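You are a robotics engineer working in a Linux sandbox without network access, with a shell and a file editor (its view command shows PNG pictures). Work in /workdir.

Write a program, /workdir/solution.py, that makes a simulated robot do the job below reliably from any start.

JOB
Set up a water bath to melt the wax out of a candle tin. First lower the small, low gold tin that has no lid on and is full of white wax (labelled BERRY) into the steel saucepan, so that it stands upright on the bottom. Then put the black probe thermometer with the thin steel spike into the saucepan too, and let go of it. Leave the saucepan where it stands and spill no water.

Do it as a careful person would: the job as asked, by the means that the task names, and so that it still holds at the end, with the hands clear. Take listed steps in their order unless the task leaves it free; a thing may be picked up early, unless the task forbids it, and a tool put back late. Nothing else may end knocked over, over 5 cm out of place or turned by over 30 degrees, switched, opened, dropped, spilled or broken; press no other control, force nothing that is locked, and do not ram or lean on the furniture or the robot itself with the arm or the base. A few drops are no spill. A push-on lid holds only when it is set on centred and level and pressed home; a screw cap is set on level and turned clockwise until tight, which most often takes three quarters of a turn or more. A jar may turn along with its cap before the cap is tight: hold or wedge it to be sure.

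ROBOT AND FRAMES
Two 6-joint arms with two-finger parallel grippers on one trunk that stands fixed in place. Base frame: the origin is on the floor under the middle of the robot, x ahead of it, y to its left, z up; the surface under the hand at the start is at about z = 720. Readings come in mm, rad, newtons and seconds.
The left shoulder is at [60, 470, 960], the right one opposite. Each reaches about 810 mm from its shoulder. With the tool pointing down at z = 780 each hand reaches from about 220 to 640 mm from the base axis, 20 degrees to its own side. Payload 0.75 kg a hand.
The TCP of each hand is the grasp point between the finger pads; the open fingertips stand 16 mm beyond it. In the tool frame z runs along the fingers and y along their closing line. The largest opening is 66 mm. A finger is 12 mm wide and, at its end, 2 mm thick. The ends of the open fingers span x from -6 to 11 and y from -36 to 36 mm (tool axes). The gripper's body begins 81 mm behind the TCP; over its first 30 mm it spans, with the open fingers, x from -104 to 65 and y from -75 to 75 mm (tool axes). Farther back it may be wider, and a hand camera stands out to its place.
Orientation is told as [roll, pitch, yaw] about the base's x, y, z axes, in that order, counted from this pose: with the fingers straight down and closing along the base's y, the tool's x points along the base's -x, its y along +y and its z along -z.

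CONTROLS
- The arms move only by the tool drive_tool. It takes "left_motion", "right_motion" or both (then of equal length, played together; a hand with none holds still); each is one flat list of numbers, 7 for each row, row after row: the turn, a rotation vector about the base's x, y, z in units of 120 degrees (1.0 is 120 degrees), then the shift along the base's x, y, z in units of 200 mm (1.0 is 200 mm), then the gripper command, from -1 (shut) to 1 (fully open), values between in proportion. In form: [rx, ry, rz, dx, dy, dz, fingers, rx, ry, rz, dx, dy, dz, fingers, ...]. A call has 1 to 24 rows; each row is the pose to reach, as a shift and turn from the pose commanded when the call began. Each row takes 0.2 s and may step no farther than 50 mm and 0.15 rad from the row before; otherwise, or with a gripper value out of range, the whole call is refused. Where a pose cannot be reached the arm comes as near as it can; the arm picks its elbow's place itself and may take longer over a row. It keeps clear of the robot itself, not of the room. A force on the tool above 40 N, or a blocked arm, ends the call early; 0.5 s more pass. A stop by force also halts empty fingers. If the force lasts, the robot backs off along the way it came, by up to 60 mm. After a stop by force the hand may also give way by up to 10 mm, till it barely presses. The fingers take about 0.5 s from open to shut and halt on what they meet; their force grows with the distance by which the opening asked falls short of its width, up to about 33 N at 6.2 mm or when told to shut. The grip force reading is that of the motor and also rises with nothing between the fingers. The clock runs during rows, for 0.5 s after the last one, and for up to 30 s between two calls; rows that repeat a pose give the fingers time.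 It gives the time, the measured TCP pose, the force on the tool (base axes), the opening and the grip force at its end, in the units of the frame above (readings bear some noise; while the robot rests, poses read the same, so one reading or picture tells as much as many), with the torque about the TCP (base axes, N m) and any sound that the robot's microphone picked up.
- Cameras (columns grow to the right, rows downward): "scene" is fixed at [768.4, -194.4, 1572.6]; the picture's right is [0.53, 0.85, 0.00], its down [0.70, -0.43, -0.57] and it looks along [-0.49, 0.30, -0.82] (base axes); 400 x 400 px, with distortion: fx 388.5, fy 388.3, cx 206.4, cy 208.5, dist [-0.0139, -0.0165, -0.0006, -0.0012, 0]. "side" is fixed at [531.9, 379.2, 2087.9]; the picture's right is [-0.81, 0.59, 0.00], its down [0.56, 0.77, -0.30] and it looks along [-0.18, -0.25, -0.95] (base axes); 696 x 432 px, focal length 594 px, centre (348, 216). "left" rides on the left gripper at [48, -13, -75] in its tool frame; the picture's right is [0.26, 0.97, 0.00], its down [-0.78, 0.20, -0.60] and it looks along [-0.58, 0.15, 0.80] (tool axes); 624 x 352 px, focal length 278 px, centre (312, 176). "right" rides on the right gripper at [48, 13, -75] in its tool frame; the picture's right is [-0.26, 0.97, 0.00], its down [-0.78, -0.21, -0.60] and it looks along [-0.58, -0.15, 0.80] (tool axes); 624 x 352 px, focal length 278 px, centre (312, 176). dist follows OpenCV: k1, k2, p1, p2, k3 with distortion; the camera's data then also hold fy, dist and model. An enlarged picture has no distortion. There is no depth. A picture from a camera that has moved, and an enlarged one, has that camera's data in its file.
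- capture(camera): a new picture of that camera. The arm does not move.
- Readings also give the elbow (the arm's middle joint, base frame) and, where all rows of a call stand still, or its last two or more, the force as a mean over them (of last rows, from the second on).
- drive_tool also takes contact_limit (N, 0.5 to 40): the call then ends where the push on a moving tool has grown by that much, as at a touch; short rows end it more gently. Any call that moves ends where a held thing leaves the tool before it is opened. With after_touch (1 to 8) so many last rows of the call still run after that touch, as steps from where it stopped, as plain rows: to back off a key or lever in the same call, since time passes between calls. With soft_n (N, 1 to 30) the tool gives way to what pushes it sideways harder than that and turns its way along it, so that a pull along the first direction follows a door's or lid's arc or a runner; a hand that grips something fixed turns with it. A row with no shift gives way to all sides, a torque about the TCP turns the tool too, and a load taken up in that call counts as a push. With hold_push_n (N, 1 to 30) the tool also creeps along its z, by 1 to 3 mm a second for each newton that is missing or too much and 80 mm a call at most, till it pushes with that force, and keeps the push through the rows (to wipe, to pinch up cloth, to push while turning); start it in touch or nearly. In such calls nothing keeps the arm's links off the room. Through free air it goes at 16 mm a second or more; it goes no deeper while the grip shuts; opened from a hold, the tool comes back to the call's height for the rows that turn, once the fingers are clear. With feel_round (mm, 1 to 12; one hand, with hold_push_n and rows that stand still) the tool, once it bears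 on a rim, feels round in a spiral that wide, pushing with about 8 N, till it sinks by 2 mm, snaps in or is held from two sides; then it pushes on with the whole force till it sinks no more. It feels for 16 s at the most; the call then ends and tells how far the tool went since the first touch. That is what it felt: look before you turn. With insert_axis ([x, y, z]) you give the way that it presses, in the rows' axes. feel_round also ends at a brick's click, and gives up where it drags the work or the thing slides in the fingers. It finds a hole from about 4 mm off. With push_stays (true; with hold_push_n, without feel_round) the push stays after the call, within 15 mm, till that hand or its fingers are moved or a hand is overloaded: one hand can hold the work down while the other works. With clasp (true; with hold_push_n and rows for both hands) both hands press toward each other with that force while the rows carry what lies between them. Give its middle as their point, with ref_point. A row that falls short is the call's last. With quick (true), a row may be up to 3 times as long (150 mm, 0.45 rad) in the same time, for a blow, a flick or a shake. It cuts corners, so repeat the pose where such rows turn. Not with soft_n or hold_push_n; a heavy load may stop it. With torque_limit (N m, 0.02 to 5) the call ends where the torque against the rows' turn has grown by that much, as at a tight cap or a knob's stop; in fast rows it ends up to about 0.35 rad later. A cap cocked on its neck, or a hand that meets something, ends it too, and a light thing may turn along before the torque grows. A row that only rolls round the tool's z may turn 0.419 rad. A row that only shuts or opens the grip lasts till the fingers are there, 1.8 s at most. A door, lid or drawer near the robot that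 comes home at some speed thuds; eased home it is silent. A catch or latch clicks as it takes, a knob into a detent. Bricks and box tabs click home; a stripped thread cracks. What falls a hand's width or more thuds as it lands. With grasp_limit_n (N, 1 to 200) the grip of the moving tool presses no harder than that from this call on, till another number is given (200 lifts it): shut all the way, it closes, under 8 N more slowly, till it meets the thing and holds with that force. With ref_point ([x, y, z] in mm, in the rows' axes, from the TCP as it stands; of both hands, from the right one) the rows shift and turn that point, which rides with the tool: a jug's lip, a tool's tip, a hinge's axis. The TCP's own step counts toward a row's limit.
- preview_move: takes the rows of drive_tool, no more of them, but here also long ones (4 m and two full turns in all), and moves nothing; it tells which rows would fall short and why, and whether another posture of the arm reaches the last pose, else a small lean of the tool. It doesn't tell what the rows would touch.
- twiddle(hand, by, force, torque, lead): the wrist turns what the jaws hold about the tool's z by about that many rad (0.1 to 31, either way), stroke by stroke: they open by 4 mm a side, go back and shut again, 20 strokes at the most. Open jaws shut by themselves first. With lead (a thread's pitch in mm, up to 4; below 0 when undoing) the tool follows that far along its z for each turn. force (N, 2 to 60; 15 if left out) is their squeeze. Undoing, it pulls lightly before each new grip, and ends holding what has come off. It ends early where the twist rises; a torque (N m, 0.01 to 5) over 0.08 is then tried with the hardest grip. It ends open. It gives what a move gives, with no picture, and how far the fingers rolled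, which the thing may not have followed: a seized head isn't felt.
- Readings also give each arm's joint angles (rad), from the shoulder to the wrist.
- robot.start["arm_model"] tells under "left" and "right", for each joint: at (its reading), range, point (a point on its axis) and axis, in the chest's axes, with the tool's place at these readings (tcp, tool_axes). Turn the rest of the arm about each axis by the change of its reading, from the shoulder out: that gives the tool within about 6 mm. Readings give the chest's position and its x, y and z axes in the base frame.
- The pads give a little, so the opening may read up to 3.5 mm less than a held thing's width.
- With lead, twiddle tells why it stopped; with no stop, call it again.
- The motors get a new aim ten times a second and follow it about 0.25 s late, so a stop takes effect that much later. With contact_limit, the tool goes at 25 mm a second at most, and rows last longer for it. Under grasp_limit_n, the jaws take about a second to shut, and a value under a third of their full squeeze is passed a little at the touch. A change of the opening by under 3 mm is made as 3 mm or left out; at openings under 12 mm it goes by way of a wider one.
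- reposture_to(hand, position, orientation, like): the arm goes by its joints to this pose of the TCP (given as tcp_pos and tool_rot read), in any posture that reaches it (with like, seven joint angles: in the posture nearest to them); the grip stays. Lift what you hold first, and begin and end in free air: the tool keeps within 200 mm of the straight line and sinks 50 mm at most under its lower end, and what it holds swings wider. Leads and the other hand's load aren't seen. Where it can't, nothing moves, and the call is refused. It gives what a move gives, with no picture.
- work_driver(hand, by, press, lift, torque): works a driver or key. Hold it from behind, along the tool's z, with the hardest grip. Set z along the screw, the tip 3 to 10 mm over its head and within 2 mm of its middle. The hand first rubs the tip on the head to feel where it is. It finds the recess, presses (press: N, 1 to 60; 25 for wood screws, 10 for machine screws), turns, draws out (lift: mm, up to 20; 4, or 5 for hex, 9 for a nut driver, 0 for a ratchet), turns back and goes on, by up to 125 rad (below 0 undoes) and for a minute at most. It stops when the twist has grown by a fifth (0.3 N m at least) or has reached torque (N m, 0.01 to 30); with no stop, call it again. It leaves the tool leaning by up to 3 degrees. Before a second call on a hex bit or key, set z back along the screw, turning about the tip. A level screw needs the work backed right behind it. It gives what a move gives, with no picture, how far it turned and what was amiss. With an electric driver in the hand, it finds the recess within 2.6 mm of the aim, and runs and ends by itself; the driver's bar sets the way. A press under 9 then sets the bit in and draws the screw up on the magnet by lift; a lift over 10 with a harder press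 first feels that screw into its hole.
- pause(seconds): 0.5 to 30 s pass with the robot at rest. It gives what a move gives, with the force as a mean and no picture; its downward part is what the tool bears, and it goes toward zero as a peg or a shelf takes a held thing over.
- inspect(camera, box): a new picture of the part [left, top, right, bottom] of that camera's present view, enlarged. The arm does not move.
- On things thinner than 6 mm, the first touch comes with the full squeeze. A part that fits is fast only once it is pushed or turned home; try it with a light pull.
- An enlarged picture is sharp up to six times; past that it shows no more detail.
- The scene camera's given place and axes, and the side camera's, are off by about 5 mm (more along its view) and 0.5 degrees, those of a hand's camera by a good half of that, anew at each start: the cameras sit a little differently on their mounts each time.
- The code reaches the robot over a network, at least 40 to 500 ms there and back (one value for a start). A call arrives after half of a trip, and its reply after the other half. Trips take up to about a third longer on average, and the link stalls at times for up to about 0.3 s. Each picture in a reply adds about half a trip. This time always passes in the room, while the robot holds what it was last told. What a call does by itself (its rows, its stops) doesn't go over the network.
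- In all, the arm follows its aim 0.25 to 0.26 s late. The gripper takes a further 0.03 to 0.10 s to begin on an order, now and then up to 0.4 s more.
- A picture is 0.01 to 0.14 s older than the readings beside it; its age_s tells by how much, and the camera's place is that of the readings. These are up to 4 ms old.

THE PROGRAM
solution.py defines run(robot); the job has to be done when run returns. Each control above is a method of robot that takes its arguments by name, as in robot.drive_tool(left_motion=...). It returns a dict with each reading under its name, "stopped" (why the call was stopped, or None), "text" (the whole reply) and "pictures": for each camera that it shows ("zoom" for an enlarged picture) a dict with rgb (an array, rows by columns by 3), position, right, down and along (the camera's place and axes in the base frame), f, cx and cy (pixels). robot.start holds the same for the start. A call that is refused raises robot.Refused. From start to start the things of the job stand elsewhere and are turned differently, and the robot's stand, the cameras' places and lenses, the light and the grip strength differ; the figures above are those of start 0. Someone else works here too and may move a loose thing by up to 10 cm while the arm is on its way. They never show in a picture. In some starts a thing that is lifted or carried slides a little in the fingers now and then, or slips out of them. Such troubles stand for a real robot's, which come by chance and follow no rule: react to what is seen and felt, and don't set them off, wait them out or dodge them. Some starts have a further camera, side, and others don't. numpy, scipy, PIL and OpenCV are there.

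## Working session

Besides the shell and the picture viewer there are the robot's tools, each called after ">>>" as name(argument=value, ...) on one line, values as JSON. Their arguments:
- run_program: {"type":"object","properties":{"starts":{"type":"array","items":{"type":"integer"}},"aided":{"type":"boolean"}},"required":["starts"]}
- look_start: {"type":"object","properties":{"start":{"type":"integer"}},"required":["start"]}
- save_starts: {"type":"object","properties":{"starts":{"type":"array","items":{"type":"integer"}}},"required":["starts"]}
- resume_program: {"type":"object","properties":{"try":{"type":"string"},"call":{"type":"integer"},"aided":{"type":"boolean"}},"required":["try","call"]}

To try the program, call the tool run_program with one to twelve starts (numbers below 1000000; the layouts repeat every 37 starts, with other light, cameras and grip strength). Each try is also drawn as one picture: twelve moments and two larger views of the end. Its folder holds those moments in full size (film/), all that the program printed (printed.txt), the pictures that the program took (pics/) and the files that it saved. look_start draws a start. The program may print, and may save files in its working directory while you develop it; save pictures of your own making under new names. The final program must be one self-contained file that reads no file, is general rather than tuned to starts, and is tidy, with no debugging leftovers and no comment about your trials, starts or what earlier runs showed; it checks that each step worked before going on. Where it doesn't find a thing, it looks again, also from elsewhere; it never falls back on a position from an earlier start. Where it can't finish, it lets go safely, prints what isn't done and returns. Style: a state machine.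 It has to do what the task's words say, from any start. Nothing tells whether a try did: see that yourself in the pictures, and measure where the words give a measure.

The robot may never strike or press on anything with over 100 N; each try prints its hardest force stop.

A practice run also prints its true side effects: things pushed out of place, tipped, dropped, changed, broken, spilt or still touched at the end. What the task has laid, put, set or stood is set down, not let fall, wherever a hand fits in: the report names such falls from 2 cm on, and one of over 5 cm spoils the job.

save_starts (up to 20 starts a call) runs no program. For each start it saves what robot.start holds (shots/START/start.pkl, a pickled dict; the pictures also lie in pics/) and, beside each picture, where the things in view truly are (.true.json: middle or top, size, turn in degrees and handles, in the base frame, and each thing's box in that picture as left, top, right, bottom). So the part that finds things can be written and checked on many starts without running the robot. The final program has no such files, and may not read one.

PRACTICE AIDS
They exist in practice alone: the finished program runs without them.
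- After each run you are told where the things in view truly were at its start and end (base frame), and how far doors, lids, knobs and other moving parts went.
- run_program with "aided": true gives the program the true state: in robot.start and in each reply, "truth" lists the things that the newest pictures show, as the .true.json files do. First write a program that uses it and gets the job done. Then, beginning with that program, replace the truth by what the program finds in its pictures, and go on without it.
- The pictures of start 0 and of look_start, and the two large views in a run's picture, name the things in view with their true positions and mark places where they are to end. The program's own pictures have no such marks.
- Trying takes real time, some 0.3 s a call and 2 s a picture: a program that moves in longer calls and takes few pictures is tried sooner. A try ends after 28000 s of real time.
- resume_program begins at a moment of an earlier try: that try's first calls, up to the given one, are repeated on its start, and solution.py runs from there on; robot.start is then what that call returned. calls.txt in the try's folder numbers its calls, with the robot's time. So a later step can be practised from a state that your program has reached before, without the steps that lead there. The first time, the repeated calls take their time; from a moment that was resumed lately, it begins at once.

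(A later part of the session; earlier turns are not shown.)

```bash
cd /workdir && wc -l src/*.py && cat src/a_base.py src/b_vision.py
```

```text
  101 src/a_base.py
  360 src/b_vision.py
  194 src/c_arm.py
  198 src/d_plan.py
  260 src/e_job.py
   47 src/z_dev.py
 1160 total
"""Water bath: stand the open candle tin in the saucepan, then lay the thermometer in beside it.

The fixed cameras find the things roughly; each hand then steers by its own camera.
A thing that no single arm can take to the pan is passed on by way of a free place on the table.
Lengths are in mm, angles in rad.
"""
from dataclasses import dataclass
from itertools import product

import cv2
import numpy as np
from scipy.spatial.transform import Rotation

TABLE = 720.0
AHEAD, LEFT, UP = np.eye(3)
TOOL_DOWN = np.diag([-1.0, 1.0, -1.0])
DEG = np.pi / 180

FULL_OPENING = 66.0
FINGERTIP = 16.8                 # beyond the TCP
PAD = 3.0                        # the pads' middle, along the tool's x

PAN_OUTER, PAN_INNER, PAN_RIM, PAN_FLOOR = 96.3, 83.0, 87.0, 6.0
HANDLE_END = 241.0
TIN_RADIUS, TIN_HEIGHT = 29.0, 35.0
PROBE_LENGTH, PROBE_BODY, PROBE_AXIS = 193.0, 84.0, 8.5
PROBE_GRIP = 56.0                # from its rear end


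def unit(v):
    return v / np.linalg.norm(v, axis=-1, keepdims=True)


def turn(vector):
    return Rotation.from_rotvec(vector).as_matrix()


def turn_of(axes):
    return Rotation.from_matrix(axes).as_rotvec()


def yawed(angle):
    return turn(np.multiply.outer(np.ravel(angle), UP)).reshape(np.shape(angle) + (3, 3))


def bearing(v):
    return np.arctan2(v[..., 1], v[..., 0])


def wrap(angle):
    return (angle + np.pi) % (2 * np.pi) - np.pi


def circle(radius, height, count):
    a = np.arange(count) * 2 * np.pi / count
    return np.stack([radius * np.cos(a), radius * np.sin(a), np.full(count, float(height))], -1)


def drum(radius, height):
    return np.vstack([circle(radius, 0, 24), circle(radius, height, 24)])


def segment_distance(points, a, b):
    t = np.clip((points - a) @ (b - a) / ((b - a) @ (b - a)), 0, 1)
    return np.linalg.norm(points - a - t[..., None] * (b - a), axis=-1)


@dataclass
class Pose:
    """A frame. A thing's frame lies in the middle of its underside (the thermometer's under its
    grip), with x along the spike or the pan's handle. Arrays of frames can be chained and indexed."""
    at: np.ndarray
    axes: np.ndarray

    def __matmul__(self, other):
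        return Pose(self.at + (self.axes @ other.at[..., None])[..., 0], self.axes @ other.axes)

    def __getitem__(self, index):
        return Pose(self.at[index], self.axes[index])

    @staticmethod
    def stack(poses):
        return Pose(np.array([p.at for p in poses]), np.array([p.axes for p in poses]))

    def inverse(self):
        return Pose(-self.at @ self.axes, self.axes.T)

    def points(self, local):
        return self.at + np.asarray(local, float) @ self.axes.T

    def local(self, points):
        return (points - self.at) @ self.axes

    def shifted(self, by):
        return Pose(self.at + by, self.axes)

    @property
    def yaw(self):
        return float(bearing(self.axes[:, 0]))


# ---------------------------------------------------------------- pictures

LIGHT, PALE, GOLD = np.eye(3)


def camera_of(picture):
    return Pose(np.array(picture["position"], float),
                np.array([picture["right"], picture["down"], picture["along"]], float).T)


class View:
    """A picture and its camera. Its channels tell how much lighter, paler and more golden
    (below zero: redder) than the wooden top each pixel is; hidden pixels are NaN."""

    def __init__(self, picture, camera=None, hidden=()):
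        self.camera = camera or camera_of(picture)
        self.focal = np.array([picture["f"], picture.get("fy", picture["f"])], float)
        self.centre = np.array([picture["cx"], picture["cy"]], float) - 0.5
        self.dist = picture.get("dist")
        log = np.log(cv2.GaussianBlur(np.asarray(picture["rgb"], np.float32), (0, 0), 0.7) + 20)
        pale = log[..., 2] - log[..., 0]
        self.channels = np.dstack([log.mean(2), pale, log[..., 1] - log[..., 0] - 0.47 * pale])
        warm = pale < -0.3
        self.channels -= (np.median(self.channels[warm], axis=0) if warm.mean() > 0.1
                          else np.median(self.channels, axis=(0, 1)) + 0.5 * LIGHT - 0.7 * PALE)
        for solid in hidden:
            self.hide(solid)

    def project(self, points):
        q = self.camera.local(points)
        xy = q[..., :2] / np.maximum(q[..., 2:], 1.0)
        if self.dist is not None:
            k1, k2, p1, p2, k3 = self.dist
            x, y = xy[..., 0], xy[..., 1]
            r2 = np.minimum(x * x + y * y, 1.0)
            gain = 1 + r2 * (k1 + r2 * (k2 + r2 * k3))
            xy = np.stack([x * gain + 2 * p1 * x * y + p2 * (r2 + 2 * x * x),
                           y * gain + p1 * (r2 + 2 * y * y) + 2 * p2 * x * y], -1)
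        return xy * self.focal + self.centre

    def hide(self, solid):
        hull = cv2.convexHull(np.round(np.clip(self.project(solid), -9999, 9999)).astype(np.int32))
        mask = cv2.fillConvexPoly(np.zeros(self.channels.shape[:2], np.uint8), hull, 1)
        self.channels[mask > 0] = np.nan

    def sample(self, pixels):
        pixels = np.clip(pixels, -9, 9999).astype(np.float32)
        return cv2.remap(self.channels, pixels[..., 0], pixels[..., 1], cv2.INTER_LINEAR,
                         borderValue=(np.nan,) * 4)

    def from_above(self, middle, half, step):
        """The picture laid on the level plane through middle: the points and their channels."""
        points = np.pad(square_grid(half, step), ((0, 0), (0, 0), (0, 1))) + middle
        return points, self.sample(self.project(points))


def square_grid(half, step):
    ticks = np.arange(-int(half / step), int(half / step) + 1) * float(step)
    return np.stack(np.meshgrid(ticks, ticks, indexing="ij"), -1)


def ramp(values, low, high):
    """-1 at low, +1 at high, and 0 where nothing is seen."""
    return np.nan_to_num(np.clip(2 * (values - low) / (high - low) - 1, -1, 1)).astype(np.float32)


def foreign(channels):
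    """+1 where a pixel is not bare wood, -1 where it is."""
    return np.maximum(ramp(channels @ PALE, 0.12, 0.4), ramp(-channels @ LIGHT, 0.35, 0.8))


def contrast(image, inside, outside=None):
    """For each place, the image's mean over one pattern less that over another."""
    kernel = inside / inside.sum() - (0 if outside is None else outside / outside.sum())
    return cv2.filter2D(image, -1, kernel.astype(np.float32), borderType=cv2.BORDER_CONSTANT)


def peaks(score, count, apart):
    score = score.copy()
    for _ in range(count):
        i, j = np.unravel_index(np.argmax(score), score.shape)
        yield i, j
        score[max(i - apart, 0):i + apart, max(j - apart, 0):j + apart] = -9


def edge_group(points, inward, channel, width=1.0):
    """Points of an edge, across which the channel rises going inward, over at least width."""
    return np.hstack([points, np.broadcast_to(inward, points.shape),
                      np.tile(np.append(channel, width), (len(points), 1))])


def round_edge(radius, height, channel, width=1.0, count=60):
    return edge_group(circle(radius, height, count), -circle(1.0, 0, count), channel, width)


def crossing_radius(eye, points, height):
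    """How far from a thing's axis the lines of sight to these points cross that height."""
    t = (height - eye[2]) / (points[:, 2] - eye[2])
    return np.linalg.norm((eye + t[:, None] * (points[:, :3] - eye))[:, :2], axis=1)


def find_steps(view, pixels, normals, channel, reach, width):
    """The strongest rise of each edge's channel along its normal: offset in pixels and height."""
    span = int(np.ceil(2 * max(reach, 2.0)))
    half = np.clip(np.round(2 * width), 3, 16).astype(int)[:, None]
    pad = span + half.max()
    offsets = np.arange(-pad, pad + 1) * 0.5
    profile = view.sample(pixels[:, None] + offsets[None, :, None] * normals[:, None])
    profile[..., 1] = np.minimum(profile[..., 1], 0.6)
    profile = np.einsum("ntc,nc->nt", profile, channel)
    sums, gaps = np.cumsum(np.nan_to_num(profile), 1), np.cumsum(np.isnan(profile), 1)
    rows, at = np.arange(len(pixels))[:, None], np.arange(pad - span, pad + span + 1)[None]
    before = np.maximum(at - half - 1, 0)
    rise = (sums[rows, at + half] - sums[rows, at] - sums[rows, at - 1] + sums[rows, before]) / half
    rise[gaps[rows, at + half] > gaps[rows, before]] = np.nan
    seen = np.isfinite(rise[:, span - 2:span + 3]).all(1)
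    rise = np.nan_to_num(rise)
    best = np.clip(np.argmax(rise * (1 - 0.4 * np.linspace(-1, 1, 2 * span + 1) ** 2), 1), 1, 2 * span - 1)
    a, b, c = (rise[rows[:, 0], best + k] for k in (-1, 0, 1))
    return 0.5 * (best - span + np.clip(0.5 * (a - c) / np.minimum(a - 2 * b + c, -1e-6), -1, 1)), b, seen


@dataclass
class Fit:
    pose: Pose
    support: float               # the share of the edges in view that were found
    seen: float                  # the share of the edges that were in view


def fit_edges(view, edges, start, spread, reaches):
    """Move a model from start till its edges lie on the picture's. spread is how far it may
    be off along and about its own axes, reaches how far each round searches."""
    def posed(x):
        return start @ Pose(x[:3] * spread[:3], turn(x[3:] * spread[3:]))

    def misses(x):
        return np.sum((view.project(posed(x).points(points)) - pixels) * normals, 1) - offsets

    spread, x = np.asarray(spread, float), np.zeros(6)
    for reach in reaches:
        pose = posed(x)
        model = edges(pose.local(view.camera.at))
        points = model[:, :3]
        pixels = view.project(pose.points(points))
        normals = unit(view.project(pose.points(points + 0.1 * model[:, 3:6])) - pixels)
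        scale = view.focal[0] / np.median(view.camera.local(pose.points(points))[:, 2].clip(20))
        offsets, rise, seen = find_steps(view, pixels, normals, model[:, 6:9], reach * scale, model[:, 9] * scale)
        strength = np.clip((rise - 0.03) / 0.05, 0, 1) * seen
        noise = max(0.7, 0.15 * scale, reach * scale / 4)
        for _ in range(4):
            miss = misses(x)
            slope = np.stack([(misses(x + d) - miss) / 1e-3 for d in np.eye(6) * 1e-3], 1)
            weight = strength / (noise ** 2 + miss ** 2)
            x = x - np.linalg.solve(slope.T @ (slope * weight[:, None]) + np.eye(6), slope.T @ (weight * miss) + x)
    found = strength * (np.abs(misses(x)) < max(1.2, 0.5 * scale * reaches[-1]))
    return Fit(posed(x), found.sum() / max(seen.sum(), 1), seen.mean())


class Thing:
    """How a thing looks: rough places for it in a view, and the edges of its model as an eye sees them."""

    @staticmethod
    def variants(pose):
        return [pose]

    @staticmethod
    def spread(height, tilt):
        """For fit_edges, of a thing that stands level, given the doubt in the camera's height and tilt."""
        return [15, 15, height, tilt, tilt, 0]

    @classmethod
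    def levelled(cls, pose):
        return Pose(pose.points(cls.middle * UP) - cls.middle * UP, yawed(pose.yaw))


class Pan(Thing):
    name, size, middle = "saucepan", 135.0, 85.0
    reaches, least_support = (14, 10, 6, 4, 3), 0.4

    @staticmethod
    def candidates(view, near, half, count):
        points, channels = view.from_above(near + (PAN_RIM - 2) * UP, half + 110, 3)
        steel, r = ramp(channels @ PALE, 0.15, 0.45), np.linalg.norm(square_grid(112, 3), axis=-1)
        around = (r > 99) & (r < 112)
        score = contrast(steel, r < 90, around) + contrast(steel, (r > 80) & (r < 94), around)
        return [Pose(points[k] - (PAN_RIM - 2) * UP, np.eye(3)) for k in peaks(score, count, 20)]

    @staticmethod
    def edges(eye):
        water = round_edge(82.0, 15.0, 0.5 * LIGHT, 2.0)
        return np.vstack([round_edge(PAN_OUTER, PAN_RIM - 2, PALE, 3.0, 120),
                          water[crossing_radius(eye, water, PAN_RIM) < 80]])

    @staticmethod
    def solids(spare):
        handle = product((PAN_OUTER - 10, HANDLE_END + spare), (-17 - spare, 17 + spare), (65, PAN_RIM + 5))
        return [drum(PAN_OUTER + spare, PAN_RIM), list(handle)]

    @staticmethod
    def with_handle(view, pose):
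        """The pose turned to the handle: a narrow strip off the rim that is unlike the wood beside it."""
        angles = np.arange(180) * 2 * DEG
        strip = np.array([[[r, y, 75.0 + 0.06 * (r - 100)] for r in range(106, 235, 4)]
                          for y in (-34, -27, -7, 0, 7, 27, 34)], float)
        points = pose.at + np.einsum("aij,yrj->ayri", yawed(angles), strip)
        channels = view.sample(view.project(points.reshape(180, -1, 3))).reshape(points.shape)
        unlike = np.nan_to_num(np.minimum(np.abs(channels @ LIGHT) + np.abs(channels @ PALE), 0.7), nan=0.3)
        rough = np.nan_to_num(np.minimum(np.abs(np.diff(channels[:, 2:5] @ LIGHT, axis=2)), 0.3))
        score = unlike[:, 2:5].mean((1, 2)) - 0.7 * unlike[:, [0, 1, 5, 6]].mean((1, 2)) + 3 * rough.mean((1, 2))
        return Pose(pose.at, yawed(angles[np.argmax(score)]))


class Tin(Thing):
    name, size, middle = "candle tin", 70.0, 30.0
    reaches, least_support = (5, 3, 2, 1.5, 1.2), 0.6

    @staticmethod
    def candidates(view, near, half, count):
        points, channels = view.from_above(near + 30 * UP, half + 36, 1.5)
        wax = np.minimum(ramp(channels @ PALE, 0.1, 0.4), ramp(channels @ LIGHT, -0.9, -0.5))
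        metal = np.maximum(ramp(channels @ GOLD, 0.0, 0.1), ramp(-channels @ PALE, -0.2, 0.2))
        r = np.linalg.norm(square_grid(36, 1.5), axis=-1)
        score = contrast(wax, r < 20) + contrast(metal, (r > 26) & (r < 31))
        return [Pose(points[k] - 30 * UP, np.eye(3)) for k in peaks(score, count, 20)]

    @staticmethod
    def edges(eye):
        rim, lip, wax = (round_edge(28.65, TIN_HEIGHT, 1.5 * GOLD, 0.7), round_edge(27.65, TIN_HEIGHT, PALE),
                         round_edge(28.7, 21.8, PALE))
        return np.vstack([rim[crossing_radius(eye, rim, 22.0) > 29.8],
                          lip[crossing_radius(eye, lip, 22.0) < 27.4],
                          wax[crossing_radius(eye, wax, TIN_HEIGHT) < 27.2]])

    @staticmethod
    def solids(spare):
        return [drum(TIN_RADIUS + spare, TIN_HEIGHT)]


class Probe(Thing):
    name, size, middle = "thermometer", 150.0, 10.0
    reaches, least_support = (5, 3, 2, 1.5, 1.2), 0.66
    REAR = np.array([-PROBE_GRIP, 0, PROBE_AXIS])
    TIP = np.array([PROBE_LENGTH - PROBE_GRIP, 0, PROBE_AXIS])

    @staticmethod
    def candidates(view, near, half, count):
        points, channels = view.from_above(near + 10 * UP, half + 110, 2)
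        body = ramp(channels @ PALE, 0.15, 0.45) + 0.3 * ramp(-channels @ LIGHT, 0.3, 0.9)
        red = np.nan_to_num(np.clip(-channels @ GOLD, 0, 0.3)).astype(np.float32)
        steel = np.nan_to_num(np.clip(channels @ PALE, 0, 0.6)).astype(np.float32)
        grid, angles, scores = square_grid(120, 2), np.arange(60) * 6 * DEG, []
        for angle in angles:
            s = grid @ [np.cos(angle), np.sin(angle)] + PROBE_GRIP
            w = np.abs(grid @ [-np.sin(angle), np.cos(angle)])
            core, along = (s > 1) & (s < 78) & (w < 8), (s > 90) & (s < 160)
            around = (s > -16) & (s < 96) & (w < 19) & ((w > 13) | (s < -3) | ((s > 81) & (w > 6)))
            scores.append(contrast(body, core, around) + 5 * contrast(red, core)
                          + 4 * contrast(steel, along & (w < 3.5), along & (w > 5) & (w < 11)))
        best = np.argmax(scores, 0)
        return [Pose(points[k] - 10 * UP, yawed(angles[best[k]])) for k in peaks(np.max(scores, 0), count, 25)]

    @staticmethod
    def variants(pose):
        """Its body is much alike from either end, and a small error in height slides it along."""
        turned = Pose(pose.points([80 - 2 * PROBE_GRIP, 0, 0]), pose.axes @ yawed(np.pi))
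        return [p.shifted(s * p.axes[:, 0]) for p in (pose, turned) for s in (0, -5, 5, -10, 10)]

    @staticmethod
    def spread(height, tilt):
        return [15, 15, height, 0.06, tilt, 0.1]

    @staticmethod
    def face(eye):
        """The edges that show against any ground: red rings and buttons, the panel and the spike."""
        side = unit(np.cross(AHEAD, eye - PROBE_AXIS * UP))
        groups = []
        for sign in (1, -1):
            spike = np.linspace(92, 188, 16)[:, None] * AHEAD + 1.7 * sign * side
            groups.append(edge_group(spike, -sign * side, 0.7 * PALE + 0.3 * LIGHT))
            groups.append(edge_group(np.linspace([18, 6.3 * sign, 8.5], [61, 6.3 * sign, 8.5], 6),
                                     [0, -sign, 0], 0.3 * LIGHT, 0.5))
            end = 39.3 + 23.7 * sign
            groups.append(edge_group(np.linspace([end, -4.5, 8.5], [end, 4.5, 8.5], 3), -sign * AHEAD, 0.3 * LIGHT, 0.5))
            for ring in (11.7, 68.2):
                arc = [[ring + 0.9 * sign, y, 8.3 * np.sqrt(1 - (y / 10.5) ** 2)] for y in (-4.5, -1.5, 1.5, 4.5)]
                groups.append(edge_group(np.array(arc), -sign * AHEAD, -GOLD, 0.7))
        for button in (20.6, 58.0):
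            groups.append(round_edge(3.2, 9.0, -GOLD, 1.0, 8) + np.pad(button * AHEAD, (0, 7)))
        return np.vstack(groups) + np.pad(Probe.REAR, (0, 7))

    @staticmethod
    def edges(eye):
        side = unit(np.cross(AHEAD, eye - PROBE_AXIS * UP))
        radii = np.array([0, 10.5, PROBE_AXIS])
        flank = radii ** 2 * side / np.linalg.norm(radii * side)
        axis = Probe.REAR + np.linspace(5, 68, 16)[:, None] * AHEAD
        return np.vstack([Probe.face(eye)] + [edge_group(axis + sign * flank, -sign * side, 0.5 * (PALE - LIGHT), 1.5)
                                              for sign in (1, -1)])

    @staticmethod
    def solids(spare):
        return [Probe.REAR + list(product((-spare, end + spare), (-y - spare, y + spare), (-z, z)))
                for end, y, z in ((PROBE_BODY, 10.5, PROBE_AXIS), (PROBE_LENGTH, 2, 2))]


class ProbeAloft(Probe):
    """The thermometer off the table, where its black outline may not show."""
    edges = Probe.face


def best_fit(view, thing, starts, spread):
    """The best of the fits from these starting poses, or None if none is borne out by the picture."""
    fits = [fit_edges(view, thing.edges, start, spread, thing.reaches) for start in starts]
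    fits = [f for f in fits if f.seen > 0.25 and f.support > thing.least_support]
    return max(fits, key=lambda f: f.support + 0.3 * f.seen, default=None)


def locate(view, thing, near, half, spread, count=2):
    """The fit of a thing that stands within about half of near, or None."""
    for rough in thing.candidates(view, near, half, count):
        fit = best_fit(view, thing, thing.variants(rough), spread)
        if fit:
            return fit
    return None


def finger_solids(opening):
    """Corners of the two fingers in the tool frame, with a little to spare."""
    corners = np.array([[10, -0.3, 17.6], [-2.6, -0.3, 17.6], [8.5, 5, 17], [22.2, 32, -50],
                        [-27, 6.2, -50], [-27, 32, -50], [22.2, 6.2, -50], [-2.6, 5, 17]])
    return [(corners + [0, opening / 2, 0]) * [1, sign, 1] for sign in (1, -1)]


def finger_edges(opening):
    groups = []
    for sign in (1, -1):
        for a, b, inward, count in (((7.71, 4.37, 16), (13.51, 16.04, -12), (-1, 0, 0), 14),
                                    ((9.3, 0.31, 16.71), (-1.85, 0.31, 16.91), (0, 0, -1), 6),
                                    ((-1.85, 0.31, 16.91), (-20.62, 5.49, -35), (1, 0, 0), 14)):
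            line = np.linspace(a, b, 100)[np.linspace(12, 88, count).astype(int)] + [0, opening / 2, 0]
            groups.append(np.hstack([line, np.tile(unit(np.subtract(b, a)), (count, 1)), np.tile(inward, (count, 1))])
                          * np.tile([1, sign, 1], 3))
    return np.vstack(groups)


def true_mount(picture, nominal, opening):
    """Where a hand's camera sits in the tool frame, from the outline of the fingers in its picture."""
    view, model = View(picture, nominal), finger_edges(opening)

    def edges(eye):
        normal = unit(np.cross(model[:, 3:6], model[:, :3] - eye))
        normal *= np.sign(np.sum(normal * model[:, 6:], 1))[:, None]
        return edge_group(model[:, :3], normal, 0.3 * (PALE - LIGHT), 0.4)

    about_camera = Pose(nominal.at, np.eye(3))
    fit = fit_edges(view, lambda eye: edges(eye + nominal.at) - np.pad(nominal.at, (0, 7)), about_camera,
                    [2.5, 2.5, 2.5] + [0.2 * DEG] * 3, (7, 5, 3, 2, 1, 0.7))
    return about_camera @ fit.pose.inverse() @ nominal if fit.support > 0.5 else None
```

```bash
cd /workdir && cat src/c_arm.py src/d_plan.py
```

```text
# ---------------------------------------------------------------- arms

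UPPER_ARM, FOREARM, WRIST_TO_TCP = 305.9, 300.0, 200.0
HEADINGS = np.arange(24) * 15 * DEG
NEVER = 1e6                      # the cost of what cannot be done


def beyond(value, easy, limit):
    """A cost that is 0 up to easy, grows to 1 at limit, and forbids what lies past it."""
    share = np.maximum((value - easy) / (limit - easy), 0)
    return np.where(share > 1, NEVER, share ** 2)


def lean_and_yaw(axes):
    """Split a tool's orientation into a turn about the vertical and then a lean (rotation vector)."""
    across = np.cross(-UP, axes[:, 2])
    lean = across / np.sinc(np.arccos(np.clip(-axes[2, 2], -1, 1)) / np.pi)
    return lean, bearing((turn(-lean) @ axes @ TOOL_DOWN)[:, 0])


class Arm:
    """One arm. Its readings are corrected by skew, the tilt between the hand as read and as it truly
    is, which is learnt from upright things in its camera and turns with the arm's first joint."""

    def __init__(self, robot, name, readings):
        self.robot, self.name, self.readings = robot, name, readings
        self.shoulder = np.add(readings["chest position"], readings["arm_model"][name]["point"][1])
        self.skew, self.skew_doubt = np.zeros(3), 3.5 * DEG
        self.asked_opening = FULL_OPENING
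        self.sinking_force = 0.0         # what the joints' friction reads as while the hand comes down freely
        self.home = self.tool
        self.rest = Pose(self.shoulder + [240, 0, 70], TOOL_DOWN)
        self.mount, self.calibrated = None, False
        self.calibrate(readings["pictures"][name])

    @property
    def opening(self):
        return self.readings[self.name + "_opening"]

    @property
    def upward_force(self):
        return self.readings[self.name + "_force"][2]

    @property
    def tool(self):
        at = np.array(self.readings[self.name + "_tcp_pos"], float)
        axes = Rotation.from_euler("xyz", self.readings[self.name + "_tool_rot"]).as_matrix() @ TOOL_DOWN
        return Pose(at, self.correction(at) @ axes)

    def correction(self, at):
        return yawed(bearing(at - self.shoulder)) @ turn(self.skew) @ yawed(-bearing(at - self.shoulder))

    def calibrate(self, picture):
        tool = self.tool
        nominal = Pose(tool.at, self.correction(tool.at).T @ tool.axes).inverse() @ camera_of(picture)
        mount = true_mount(picture, nominal, self.opening)
        self.mount, self.calibrated = mount or nominal, mount is not None

    def look(self, hidden=()):
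        reply = self.robot.capture(camera=self.name)
        self.readings.update(reply)
        picture, tool = reply["pictures"][self.name], self.tool
        if not self.calibrated and self.opening > FULL_OPENING - 2:
            self.calibrate(picture)
        fingers = [tool.points(solid) for solid in finger_solids(self.opening)]
        return View(picture, tool @ self.mount, fingers + list(hidden))

    def learn_tilt(self, seen, error):
        """Put the tilt error (a rotation vector) of a thing that stands level down to the hand."""
        at = self.tool.at
        self.skew = self.skew - yawed(-bearing(at - self.shoulder)) @ error
        self.skew_doubt = max(0.7 * self.skew_doubt, 1.5 * DEG)
        return Pose(at + turn(-error) @ (seen.at - at), turn(-error) @ seen.axes)

    def solids(self):
        """Rough outlines of the links and the hand, to blank them out of the fixed cameras' pictures."""
        tool, elbow = self.tool, np.array(self.readings[self.name + "_elbow"], float)
        wrist, ball = tool.points([0, 0, -WRIST_TO_TCP]), 55 * np.vstack([np.eye(3), -np.eye(3)])
        body = list(product((-104, 65), (-75, 75), (-81, -130))) + [(0, 0, -WRIST_TO_TCP)]
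        return [np.vstack([self.shoulder + ball, elbow + ball]), np.vstack([elbow + ball, wrist + ball]),
                tool.points(body)] + [tool.points(solid) for solid in finger_solids(self.opening)]

    def strain(self, tools):
        """The cost of the arm's posture for each of these tool poses, by how near its limits it comes."""
        axes = np.swapaxes(self.correction(tools.at), -1, -2) @ tools.axes
        along = axes[..., 2]
        wrist = tools.at - WRIST_TO_TCP * along - self.shoulder
        span = np.linalg.norm(wrist, axis=-1)
        hinge = unit(np.cross(UP, wrist))
        bend = np.arccos(np.clip((UPPER_ARM ** 2 + span ** 2 - FOREARM ** 2) / (2 * UPPER_ARM * span), -1, 1))
        rise = np.arcsin(wrist[..., 2] / span) + bend
        elbow = UPPER_ARM * (np.cos(rise)[..., None] * np.cross(hinge, UP) + np.sin(rise)[..., None] * UP)
        forearm = unit(wrist - elbow)
        wrist_hinge = unit(np.cross(forearm, along))
        pitch, roll, spin = (np.arccos(np.clip(np.sum(a * b, -1), -1, 1)) for a, b in
                             ((forearm, along), (hinge, wrist_hinge), (wrist_hinge, axes[..., 1])))
        return (6 * beyond(span, 535, 598) + beyond(-rise, -16 * DEG, -9.2 * DEG) + beyond(-pitch, -0.7, -0.3)
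                + beyond(roll, 0.4, 1.2) + beyond(spin, 1.2, 2.8))

    def vantage(self, target, distance, yaw):
        """An easy pose, with about this yaw, that has target in the clear between the fingers, or None."""
        outward = unit(np.cross(target - self.shoulder, UP))
        ways = list(product((0, 10, 20, 30), HEADINGS))
        axes = np.array([turn(lean * DEG * outward) @ yawed(yaw + away) @ TOOL_DOWN for lean, away in ways])
        tools = Pose(target - axes @ [-0.3 * distance - 15, 0, distance], axes)
        costs = self.strain(tools) + [(lean / 15) ** 2 + 2 * wrap(away) ** 2 for lean, away in ways]
        return tools[costs.argmin()] if costs.min() < NEVER / 10 else None

    def drive(self, shifts, turns):
        grip, height = 2 * self.asked_opening / FULL_OPENING - 1, self.tool.at[2]
        rows = np.hstack([np.divide(turns, 120 * DEG), np.divide(shifts, 200), np.full((len(shifts), 1), grip)])
        reply = self.robot.drive_tool(**{self.name + "_motion": rows.ravel().tolist()})
        self.readings.update(reply)
        if self.tool.at[2] < height - 12:
            self.sinking_force = self.upward_force
        return reply["stopped"] is None

    def fingers(self, opening):
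        self.asked_opening = opening
        return self.drive(np.zeros((3, 3)), np.zeros((3, 3)))

    def nudge(self, shift):
        return self.drive([shift], [np.zeros(3)])

    def glide(self, goal, step):
        """Ask for the move from the present pose to goal, turning the way that the wrist allows."""
        start = self.tool
        ends = []
        for pose in (start, goal):
            lean, yaw = lean_and_yaw(self.correction(pose.at).T @ pose.axes)
            azimuth = bearing(pose.at - self.shoulder)
            ends.append(np.concatenate([pose.at, lean, [azimuth + wrap(yaw - azimuth)]]))
        way = ends[1] - ends[0]
        count = int(max(np.linalg.norm(way[:3]) / step, (np.linalg.norm(way[3:6]) + abs(way[6])) / 0.12)) + 1
        path = np.linspace(ends[0], ends[1], count + 1)
        axes = turn(path[:, 3:6]) @ yawed(path[:, 6])
        for first in range(0, count, 22):
            rows = slice(first + 1, first + 23)
            if not self.drive(path[rows, :3] - path[first, :3], turn_of(axes[rows] @ axes[first].T)):
                return False
        return True

    def miss(self, goal):
        """How far the tool is from goal, in place and in angle."""
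        tool = self.tool
        return np.linalg.norm(goal.at - tool.at), np.linalg.norm(turn_of(goal.axes @ tool.axes.T))

    def move(self, goal, within=10.0, step=35.0):
        """Go to goal; the soft joints fall short, so ask again for what is left. False if it was stopped."""
        for _ in range(3 if within > 5 else 7):
            shift, angle = self.miss(goal)
            if shift < within and angle < (1.2 + 0.4 * within) * DEG:
                break
            if not self.glide(goal, step):
                return False
        return True

    def descend(self, goal, within):
        """Come down to goal. Its height matters little, so the joints are spared from turning back for it."""
        for _ in range(6):
            if not self.glide(goal, 12):
                return False
            along = goal.axes[:, 2]
            short = (goal.at - self.tool.at) @ along
            if -8 < short < 3:
                goal = goal.shifted(-short * along)
            shift, angle = self.miss(goal)
            if shift < within and angle < 2 * DEG:
                break
        return True

    def sink(self, depth):
        """Go down in short steps, by depth at most. If the hand meets something, ease off it and say so."""
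        floor = self.tool.at[2] - depth
        for _ in range(int(depth / 3) + 8):
            height = self.tool.at[2]
            if height < floor + 0.8:
                break
            self.nudge(-np.clip(height - floor, 1.5, 3) * UP)
            push = self.upward_force - self.sinking_force
            if push > 4 and height - self.tool.at[2] < 1.2:
                self.nudge(min(push / 2, 6) * UP)
                return True
        return False

    def travel(self, goal, height, within=10.0):
        """Rise to height, cross over to goal and come down on it."""
        tool = self.tool
        if tool.at[2] < height - 10 and not self.move(tool.shifted((height - tool.at[2]) * UP)):
            return False
        over = goal.shifted(max(height - goal.at[2], 0) * UP)
        return self.move(over, 15) and self.move(goal, within)


# ---------------------------------------------------------------- planning

STAND_FRONT, STAND_TOP = 178.0, 835.0
MAP_MIDDLE, MAP_HALF, MAP_STEP = np.array([420.0, 0.0, TABLE]), 420.0, 4.0
RELAY_COST = 3.0
APPROACH_OPENING = {Tin: FULL_OPENING, Probe: 50.0}
RELEASE_OPENING = {Tin: FULL_OPENING, Probe: 36.0}


def hand_points(opening):
    """Points on the outside of the fingers, the camera and the gripper's body, in the tool frame."""
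    points = [(x, sign * (opening / 2 + y), z) for sign in (1, -1) for z, xs, y in (
        (FINGERTIP, (-2, 10), 4.5), (-12, (-12, 14), 16), (-35, (-21, 17), 22), (-58, (-29, 20), 27)) for x in xs]
    points += [(x, y, -66) for x in (45, 65) for y in (-25, 25)]
    points += [(x, y, -81) for x in (-104, -70, -35, 0, 35, 65) for y in (-75, 75)]
    return np.array(points + [(x, y, -81) for x in (-104, 65) for y in (-37, 0, 37)], float)


def body_points(thing):
    if thing is Tin:
        return circle(TIN_RADIUS, 0, 12)
    return np.array([(s - PROBE_GRIP, y, 0) for s in (0, 40, 80) for y in (-10, 10)]
                    + [(s - PROBE_GRIP, 0, 0) for s in (110, 140, 170, PROBE_LENGTH)], float)


def spread_out(poses, points):
    return poses.at[..., None, :] + points @ np.swapaxes(poses.axes, -1, -2)


def holds(thing):
    """Ways to hold a thing, as tool poses in its frame, with their costs."""
    if thing is Tin:
        ways = product((0,), (0, -5, 5, -10, 10, -15, 15), (0, -4, 4))
        grip, depth = np.array([0, 0, 14.0]), 5.0
    else:
        ways = product((0, 180), (-14, -7, 0, 7, 14, 21), (0, -5, 5, -10, 10, -15, 15))
        grip, depth = np.array([0, 0, PROBE_AXIS]), 6.5
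    tips, poses, costs = hand_points(APPROACH_OPENING[thing]), [], []
    for yaw, pitch, roll in ways:
        axes = Rotation.from_euler("zxy", [yaw, roll, -pitch], degrees=True).as_matrix() @ TOOL_DOWN
        pose = Pose(grip - axes @ [PAD, 0, FINGERTIP - depth], axes)
        poses.append(pose.shifted(max(0.0, -pose.points(tips)[:, 2].min()) * UP))
        costs.append((pitch / 10) ** 2 + (roll / 5) ** 2 if thing is Tin
                     else ((pitch - 9) / 14) ** 2 + (roll / 7) ** 2 + 2 * (yaw != 0))
    return Pose.stack(poses), np.array(costs)


class World:
    """Where the things were last seen, and which parts of the table are bare."""

    def __init__(self):
        self.where = {}
        self.room = None

    def map_table(self, views):
        """How far each place is from the table's edge and from clutter; the job's things are kept apart."""
        bare = cluttered = False
        for view in views:
            for thing, pose in self.where.items():
                for solid in thing.solids(12.0):
                    view.hide(pose.points(solid))
            _, channels = view.from_above(MAP_MIDDLE, MAP_HALF, MAP_STEP)
            roughness = cv2.morphologyEx(np.nan_to_num(channels), cv2.MORPH_GRADIENT, np.ones((5, 5))).max(-1)
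            glare = (channels @ LIGHT > 0) & (roughness < 0.16)
            wood = glare | ((foreign(channels) < 0) & (np.abs(channels @ GOLD) < 0.1))
            bare, cluttered = bare | wood, cluttered | (np.isfinite(channels).all(-1) & ~wood)
        _, parts, sizes, _ = cv2.connectedComponentsWithStats(cv2.erode(bare.astype(np.uint8), None))
        top = (parts > 0) & (sizes[parts, cv2.CC_STAT_AREA] > 0.3 * sizes[1:, cv2.CC_STAT_AREA].max(initial=0))
        table = np.zeros(bare.shape, np.uint8)
        if top.any():
            cv2.fillConvexPoly(table, cv2.convexHull(cv2.findNonZero(top.astype(np.uint8))), 1)
        self.room = MAP_STEP * cv2.distanceTransform(table & (bare | ~cluttered), cv2.DIST_L2, 5)

    def room_at(self, points):
        cells = np.clip((points[..., :2] - MAP_MIDDLE[:2] + MAP_HALF) / MAP_STEP, 0, len(self.room) - 1)
        cells = np.round(cells).astype(int)
        return self.room[cells[..., 0], cells[..., 1]]

    def in_pan(self, pose):
        return np.linalg.norm((pose.at - self.where[Pan].at)[:2]) < PAN_INNER

    def clearance(self, points, carried):
        """How far points are from the stand, the pan and the other thing, all taken down to the table."""
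        pan = self.where[Pan]
        flat, height = points[..., :2], points[..., 2] - pan.at[2]
        wall = np.abs(np.linalg.norm(flat - pan.at[:2], axis=-1) - (PAN_OUTER + PAN_INNER) / 2)
        handle = pan.points([[PAN_OUTER + 15, 0, 0], [HANDLE_END - 15, 0, 0]])[:, :2]
        gaps = [np.maximum(points[..., 0] - STAND_FRONT, points[..., 2] - STAND_TOP),
                np.maximum(wall - (PAN_OUTER - PAN_INNER) / 2, height - PAN_RIM),
                np.maximum(segment_distance(flat, *handle) - 18, height - PAN_RIM)]
        if carried is not Tin and Tin in self.where:
            tin = self.where[Tin].at
            gaps.append(np.maximum(np.linalg.norm(flat - tin[:2], axis=-1) - TIN_RADIUS,
                                   points[..., 2] - tin[2] - TIN_HEIGHT))
        if carried is not Probe and Probe in self.where:
            ends = self.where[Probe].points([Probe.REAR, Probe.TIP])[:, :2]
            gaps.append(np.maximum(segment_distance(flat, *ends) - 8, height - 2 * PROBE_AXIS))
        return np.min(gaps, 0)

    def hand_cost(self, arm, tools, thing, opening):
        """The cost of each tool pose for the arm's posture, there and above, and for its clearance."""
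        cost = arm.strain(tools) + 0.3 * arm.strain(tools.shifted(70 * UP))
        open_ = cost < NEVER / 10
        gap = self.clearance(spread_out(tools[open_], hand_points(opening)), thing).min(-1)
        cost[open_] += 4 * beyond(-gap, -20, -3)
        return cost

    def places_in_pan(self, thing):
        """Poses in which the thing may rest in the pan, with their costs."""
        pan, poses, costs = self.where[Pan], [], []
        if thing is Tin:
            for off, side, yaw in product((12, 18, 24), HEADINGS[::2], HEADINGS):
                poses.append(Pose(pan.at + yawed(side) @ [off, 0, PAN_FLOOR], yawed(yaw)))
                costs.append((24 - off) / 8)
            return Pose.stack(poses), np.array(costs)
        for off, yaw in product(range(-40, 41, 8), HEADINGS):
            tip = np.array([np.sqrt((PAN_INNER - 9) ** 2 - off ** 2), off, PAN_FLOOR + 2])
            rim = np.array([-np.sqrt((PAN_INNER + 4) ** 2 - off ** 2), off, PAN_RIM])
            slope = np.arctan2(rim[2] - tip[2], tip[0] - rim[0]) + np.arcsin(PROBE_AXIS / np.linalg.norm(rim - tip))
            axes = turn([0, slope, 0])
            pose = Pose(pan.at, yawed(yaw)) @ Pose(tip - axes @ Probe.TIP, axes)
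            ends = pose.points([Probe.REAR, Probe.TIP])[:, :2]
            to_tin = segment_distance(self.where[Tin].at[:2], *ends) - TIN_RADIUS
            to_handle = np.linalg.norm(ends[0] - pan.points([PAN_OUTER, 0, 0])[:2])
            poses.append(pose)
            costs.append((off / 32) ** 2 + 2 * beyond(-to_tin, -18, -5) + beyond(-to_handle, -60, -30))
        return Pose.stack(poses), np.array(costs, float)

    def places_on_table(self, thing, arms):
        """Free places that all these arms come near: poses by place and heading, with their costs."""
        spots = np.pad(square_grid(260, 20).reshape(-1, 2), ((0, 0), (0, 1))) + MAP_MIDDLE
        near = np.max([np.linalg.norm((spots - arm.shoulder)[:, :2], axis=1) for arm in arms], 0) < 645
        spots = spots[near & (self.room_at(spots) > 20)]
        shape = (len(spots), len(HEADINGS))
        poses = Pose(np.broadcast_to(spots[:, None], shape + (3,)), np.broadcast_to(yawed(HEADINGS), shape + (3, 3)))
        points = spread_out(poses, body_points(thing))
        gap = np.minimum(self.room_at(points), self.clearance(points, thing)).min(-1)
        return poses, 3 * beyond(-gap, -55, -12)

    def pick_costs(self, arm, thing, ways):
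        """For each hold, the cheapest frame of the thing (the round tin has many) to take it by, and its cost."""
        seen = self.where[thing]
        poses = Pose.stack([Pose(seen.at, yawed(yaw)) for yaw in (HEADINGS if thing is Tin else [seen.yaw])])
        tools = poses[:, None] @ ways
        opening = APPROACH_OPENING[thing]
        beside = np.array([[PAD, sign * (opening / 2 + 14), FINGERTIP] for sign in (1, -1)])
        crowding = np.clip(1 - self.room_at(spread_out(tools, beside)) / 12, 0, 1).sum(-1)
        costs = self.hand_cost(arm, tools, thing, opening) + 0.7 * crowding
        return poses[costs.argmin(0)], costs.min(0)

    def place_costs(self, arm, thing, places, costs, ways):
        """The cost of setting the thing down, for each place and each hold."""
        total = np.full(costs.shape + (len(ways.at),), NEVER)
        fit = costs < NEVER / 10
        total[fit] = costs[fit][:, None] + self.hand_cost(arm, places[fit][:, None] @ ways, thing,
                                                          RELEASE_OPENING[thing])
        return total

    def best_place(self, arm, thing, places, costs, hold):
        total = self.place_costs(arm, thing, places, costs, Pose.stack([hold]))[..., 0]
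        return places[np.unravel_index(total.argmin(), total.shape)] if total.min(initial=NEVER) < NEVER / 10 else None

    def plan(self, thing, arms):
        """The next carry: into the pan, or to a place on the table from which it can be taken there."""
        ways, way_costs = holds(thing)
        in_pan, in_pan_costs = self.places_in_pan(thing)
        picks = {arm: self.pick_costs(arm, thing, ways) for arm in arms}
        finish = {arm: self.place_costs(arm, thing, in_pan, in_pan_costs, ways) + way_costs for arm in arms}
        options = []
        for arm in arms:
            total = finish[arm] + picks[arm][1]
            place, way = np.unravel_index(total.argmin(), total.shape)
            options.append(Carry(total.min(), arm, picks[arm][0][way], ways[way], in_pan[place], True))
        if min(option.cost for option in options) > RELAY_COST:
            spots, spot_costs = self.places_on_table(thing, arms)
            if spot_costs.size:
                there = {arm: self.place_costs(arm, thing, spots, spot_costs / 2, ways) for arm in arms}
                onward = np.min([(there[arm] + finish[arm].min(0)).min(-1) for arm in arms], 0)
                if thing is Tin:
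                    onward = onward.min(1, keepdims=True)
                for arm in arms:
                    total = there[arm] + onward[..., None] + picks[arm][1] + way_costs + RELAY_COST
                    spot, heading, way = np.unravel_index(total.argmin(), total.shape)
                    options.append(Carry(total.min(), arm, picks[arm][0][way], ways[way], spots[spot, heading], False))
        best = min(options, key=lambda option: option.cost)
        return best if best.cost < NEVER / 10 else None


@dataclass
class Carry:
    cost: float
    arm: Arm
    source: Pose                 # the thing where it is taken
    hold: Pose                   # the tool in the thing's frame
    place: Pose                  # the thing where it is set down
    into_pan: bool
```

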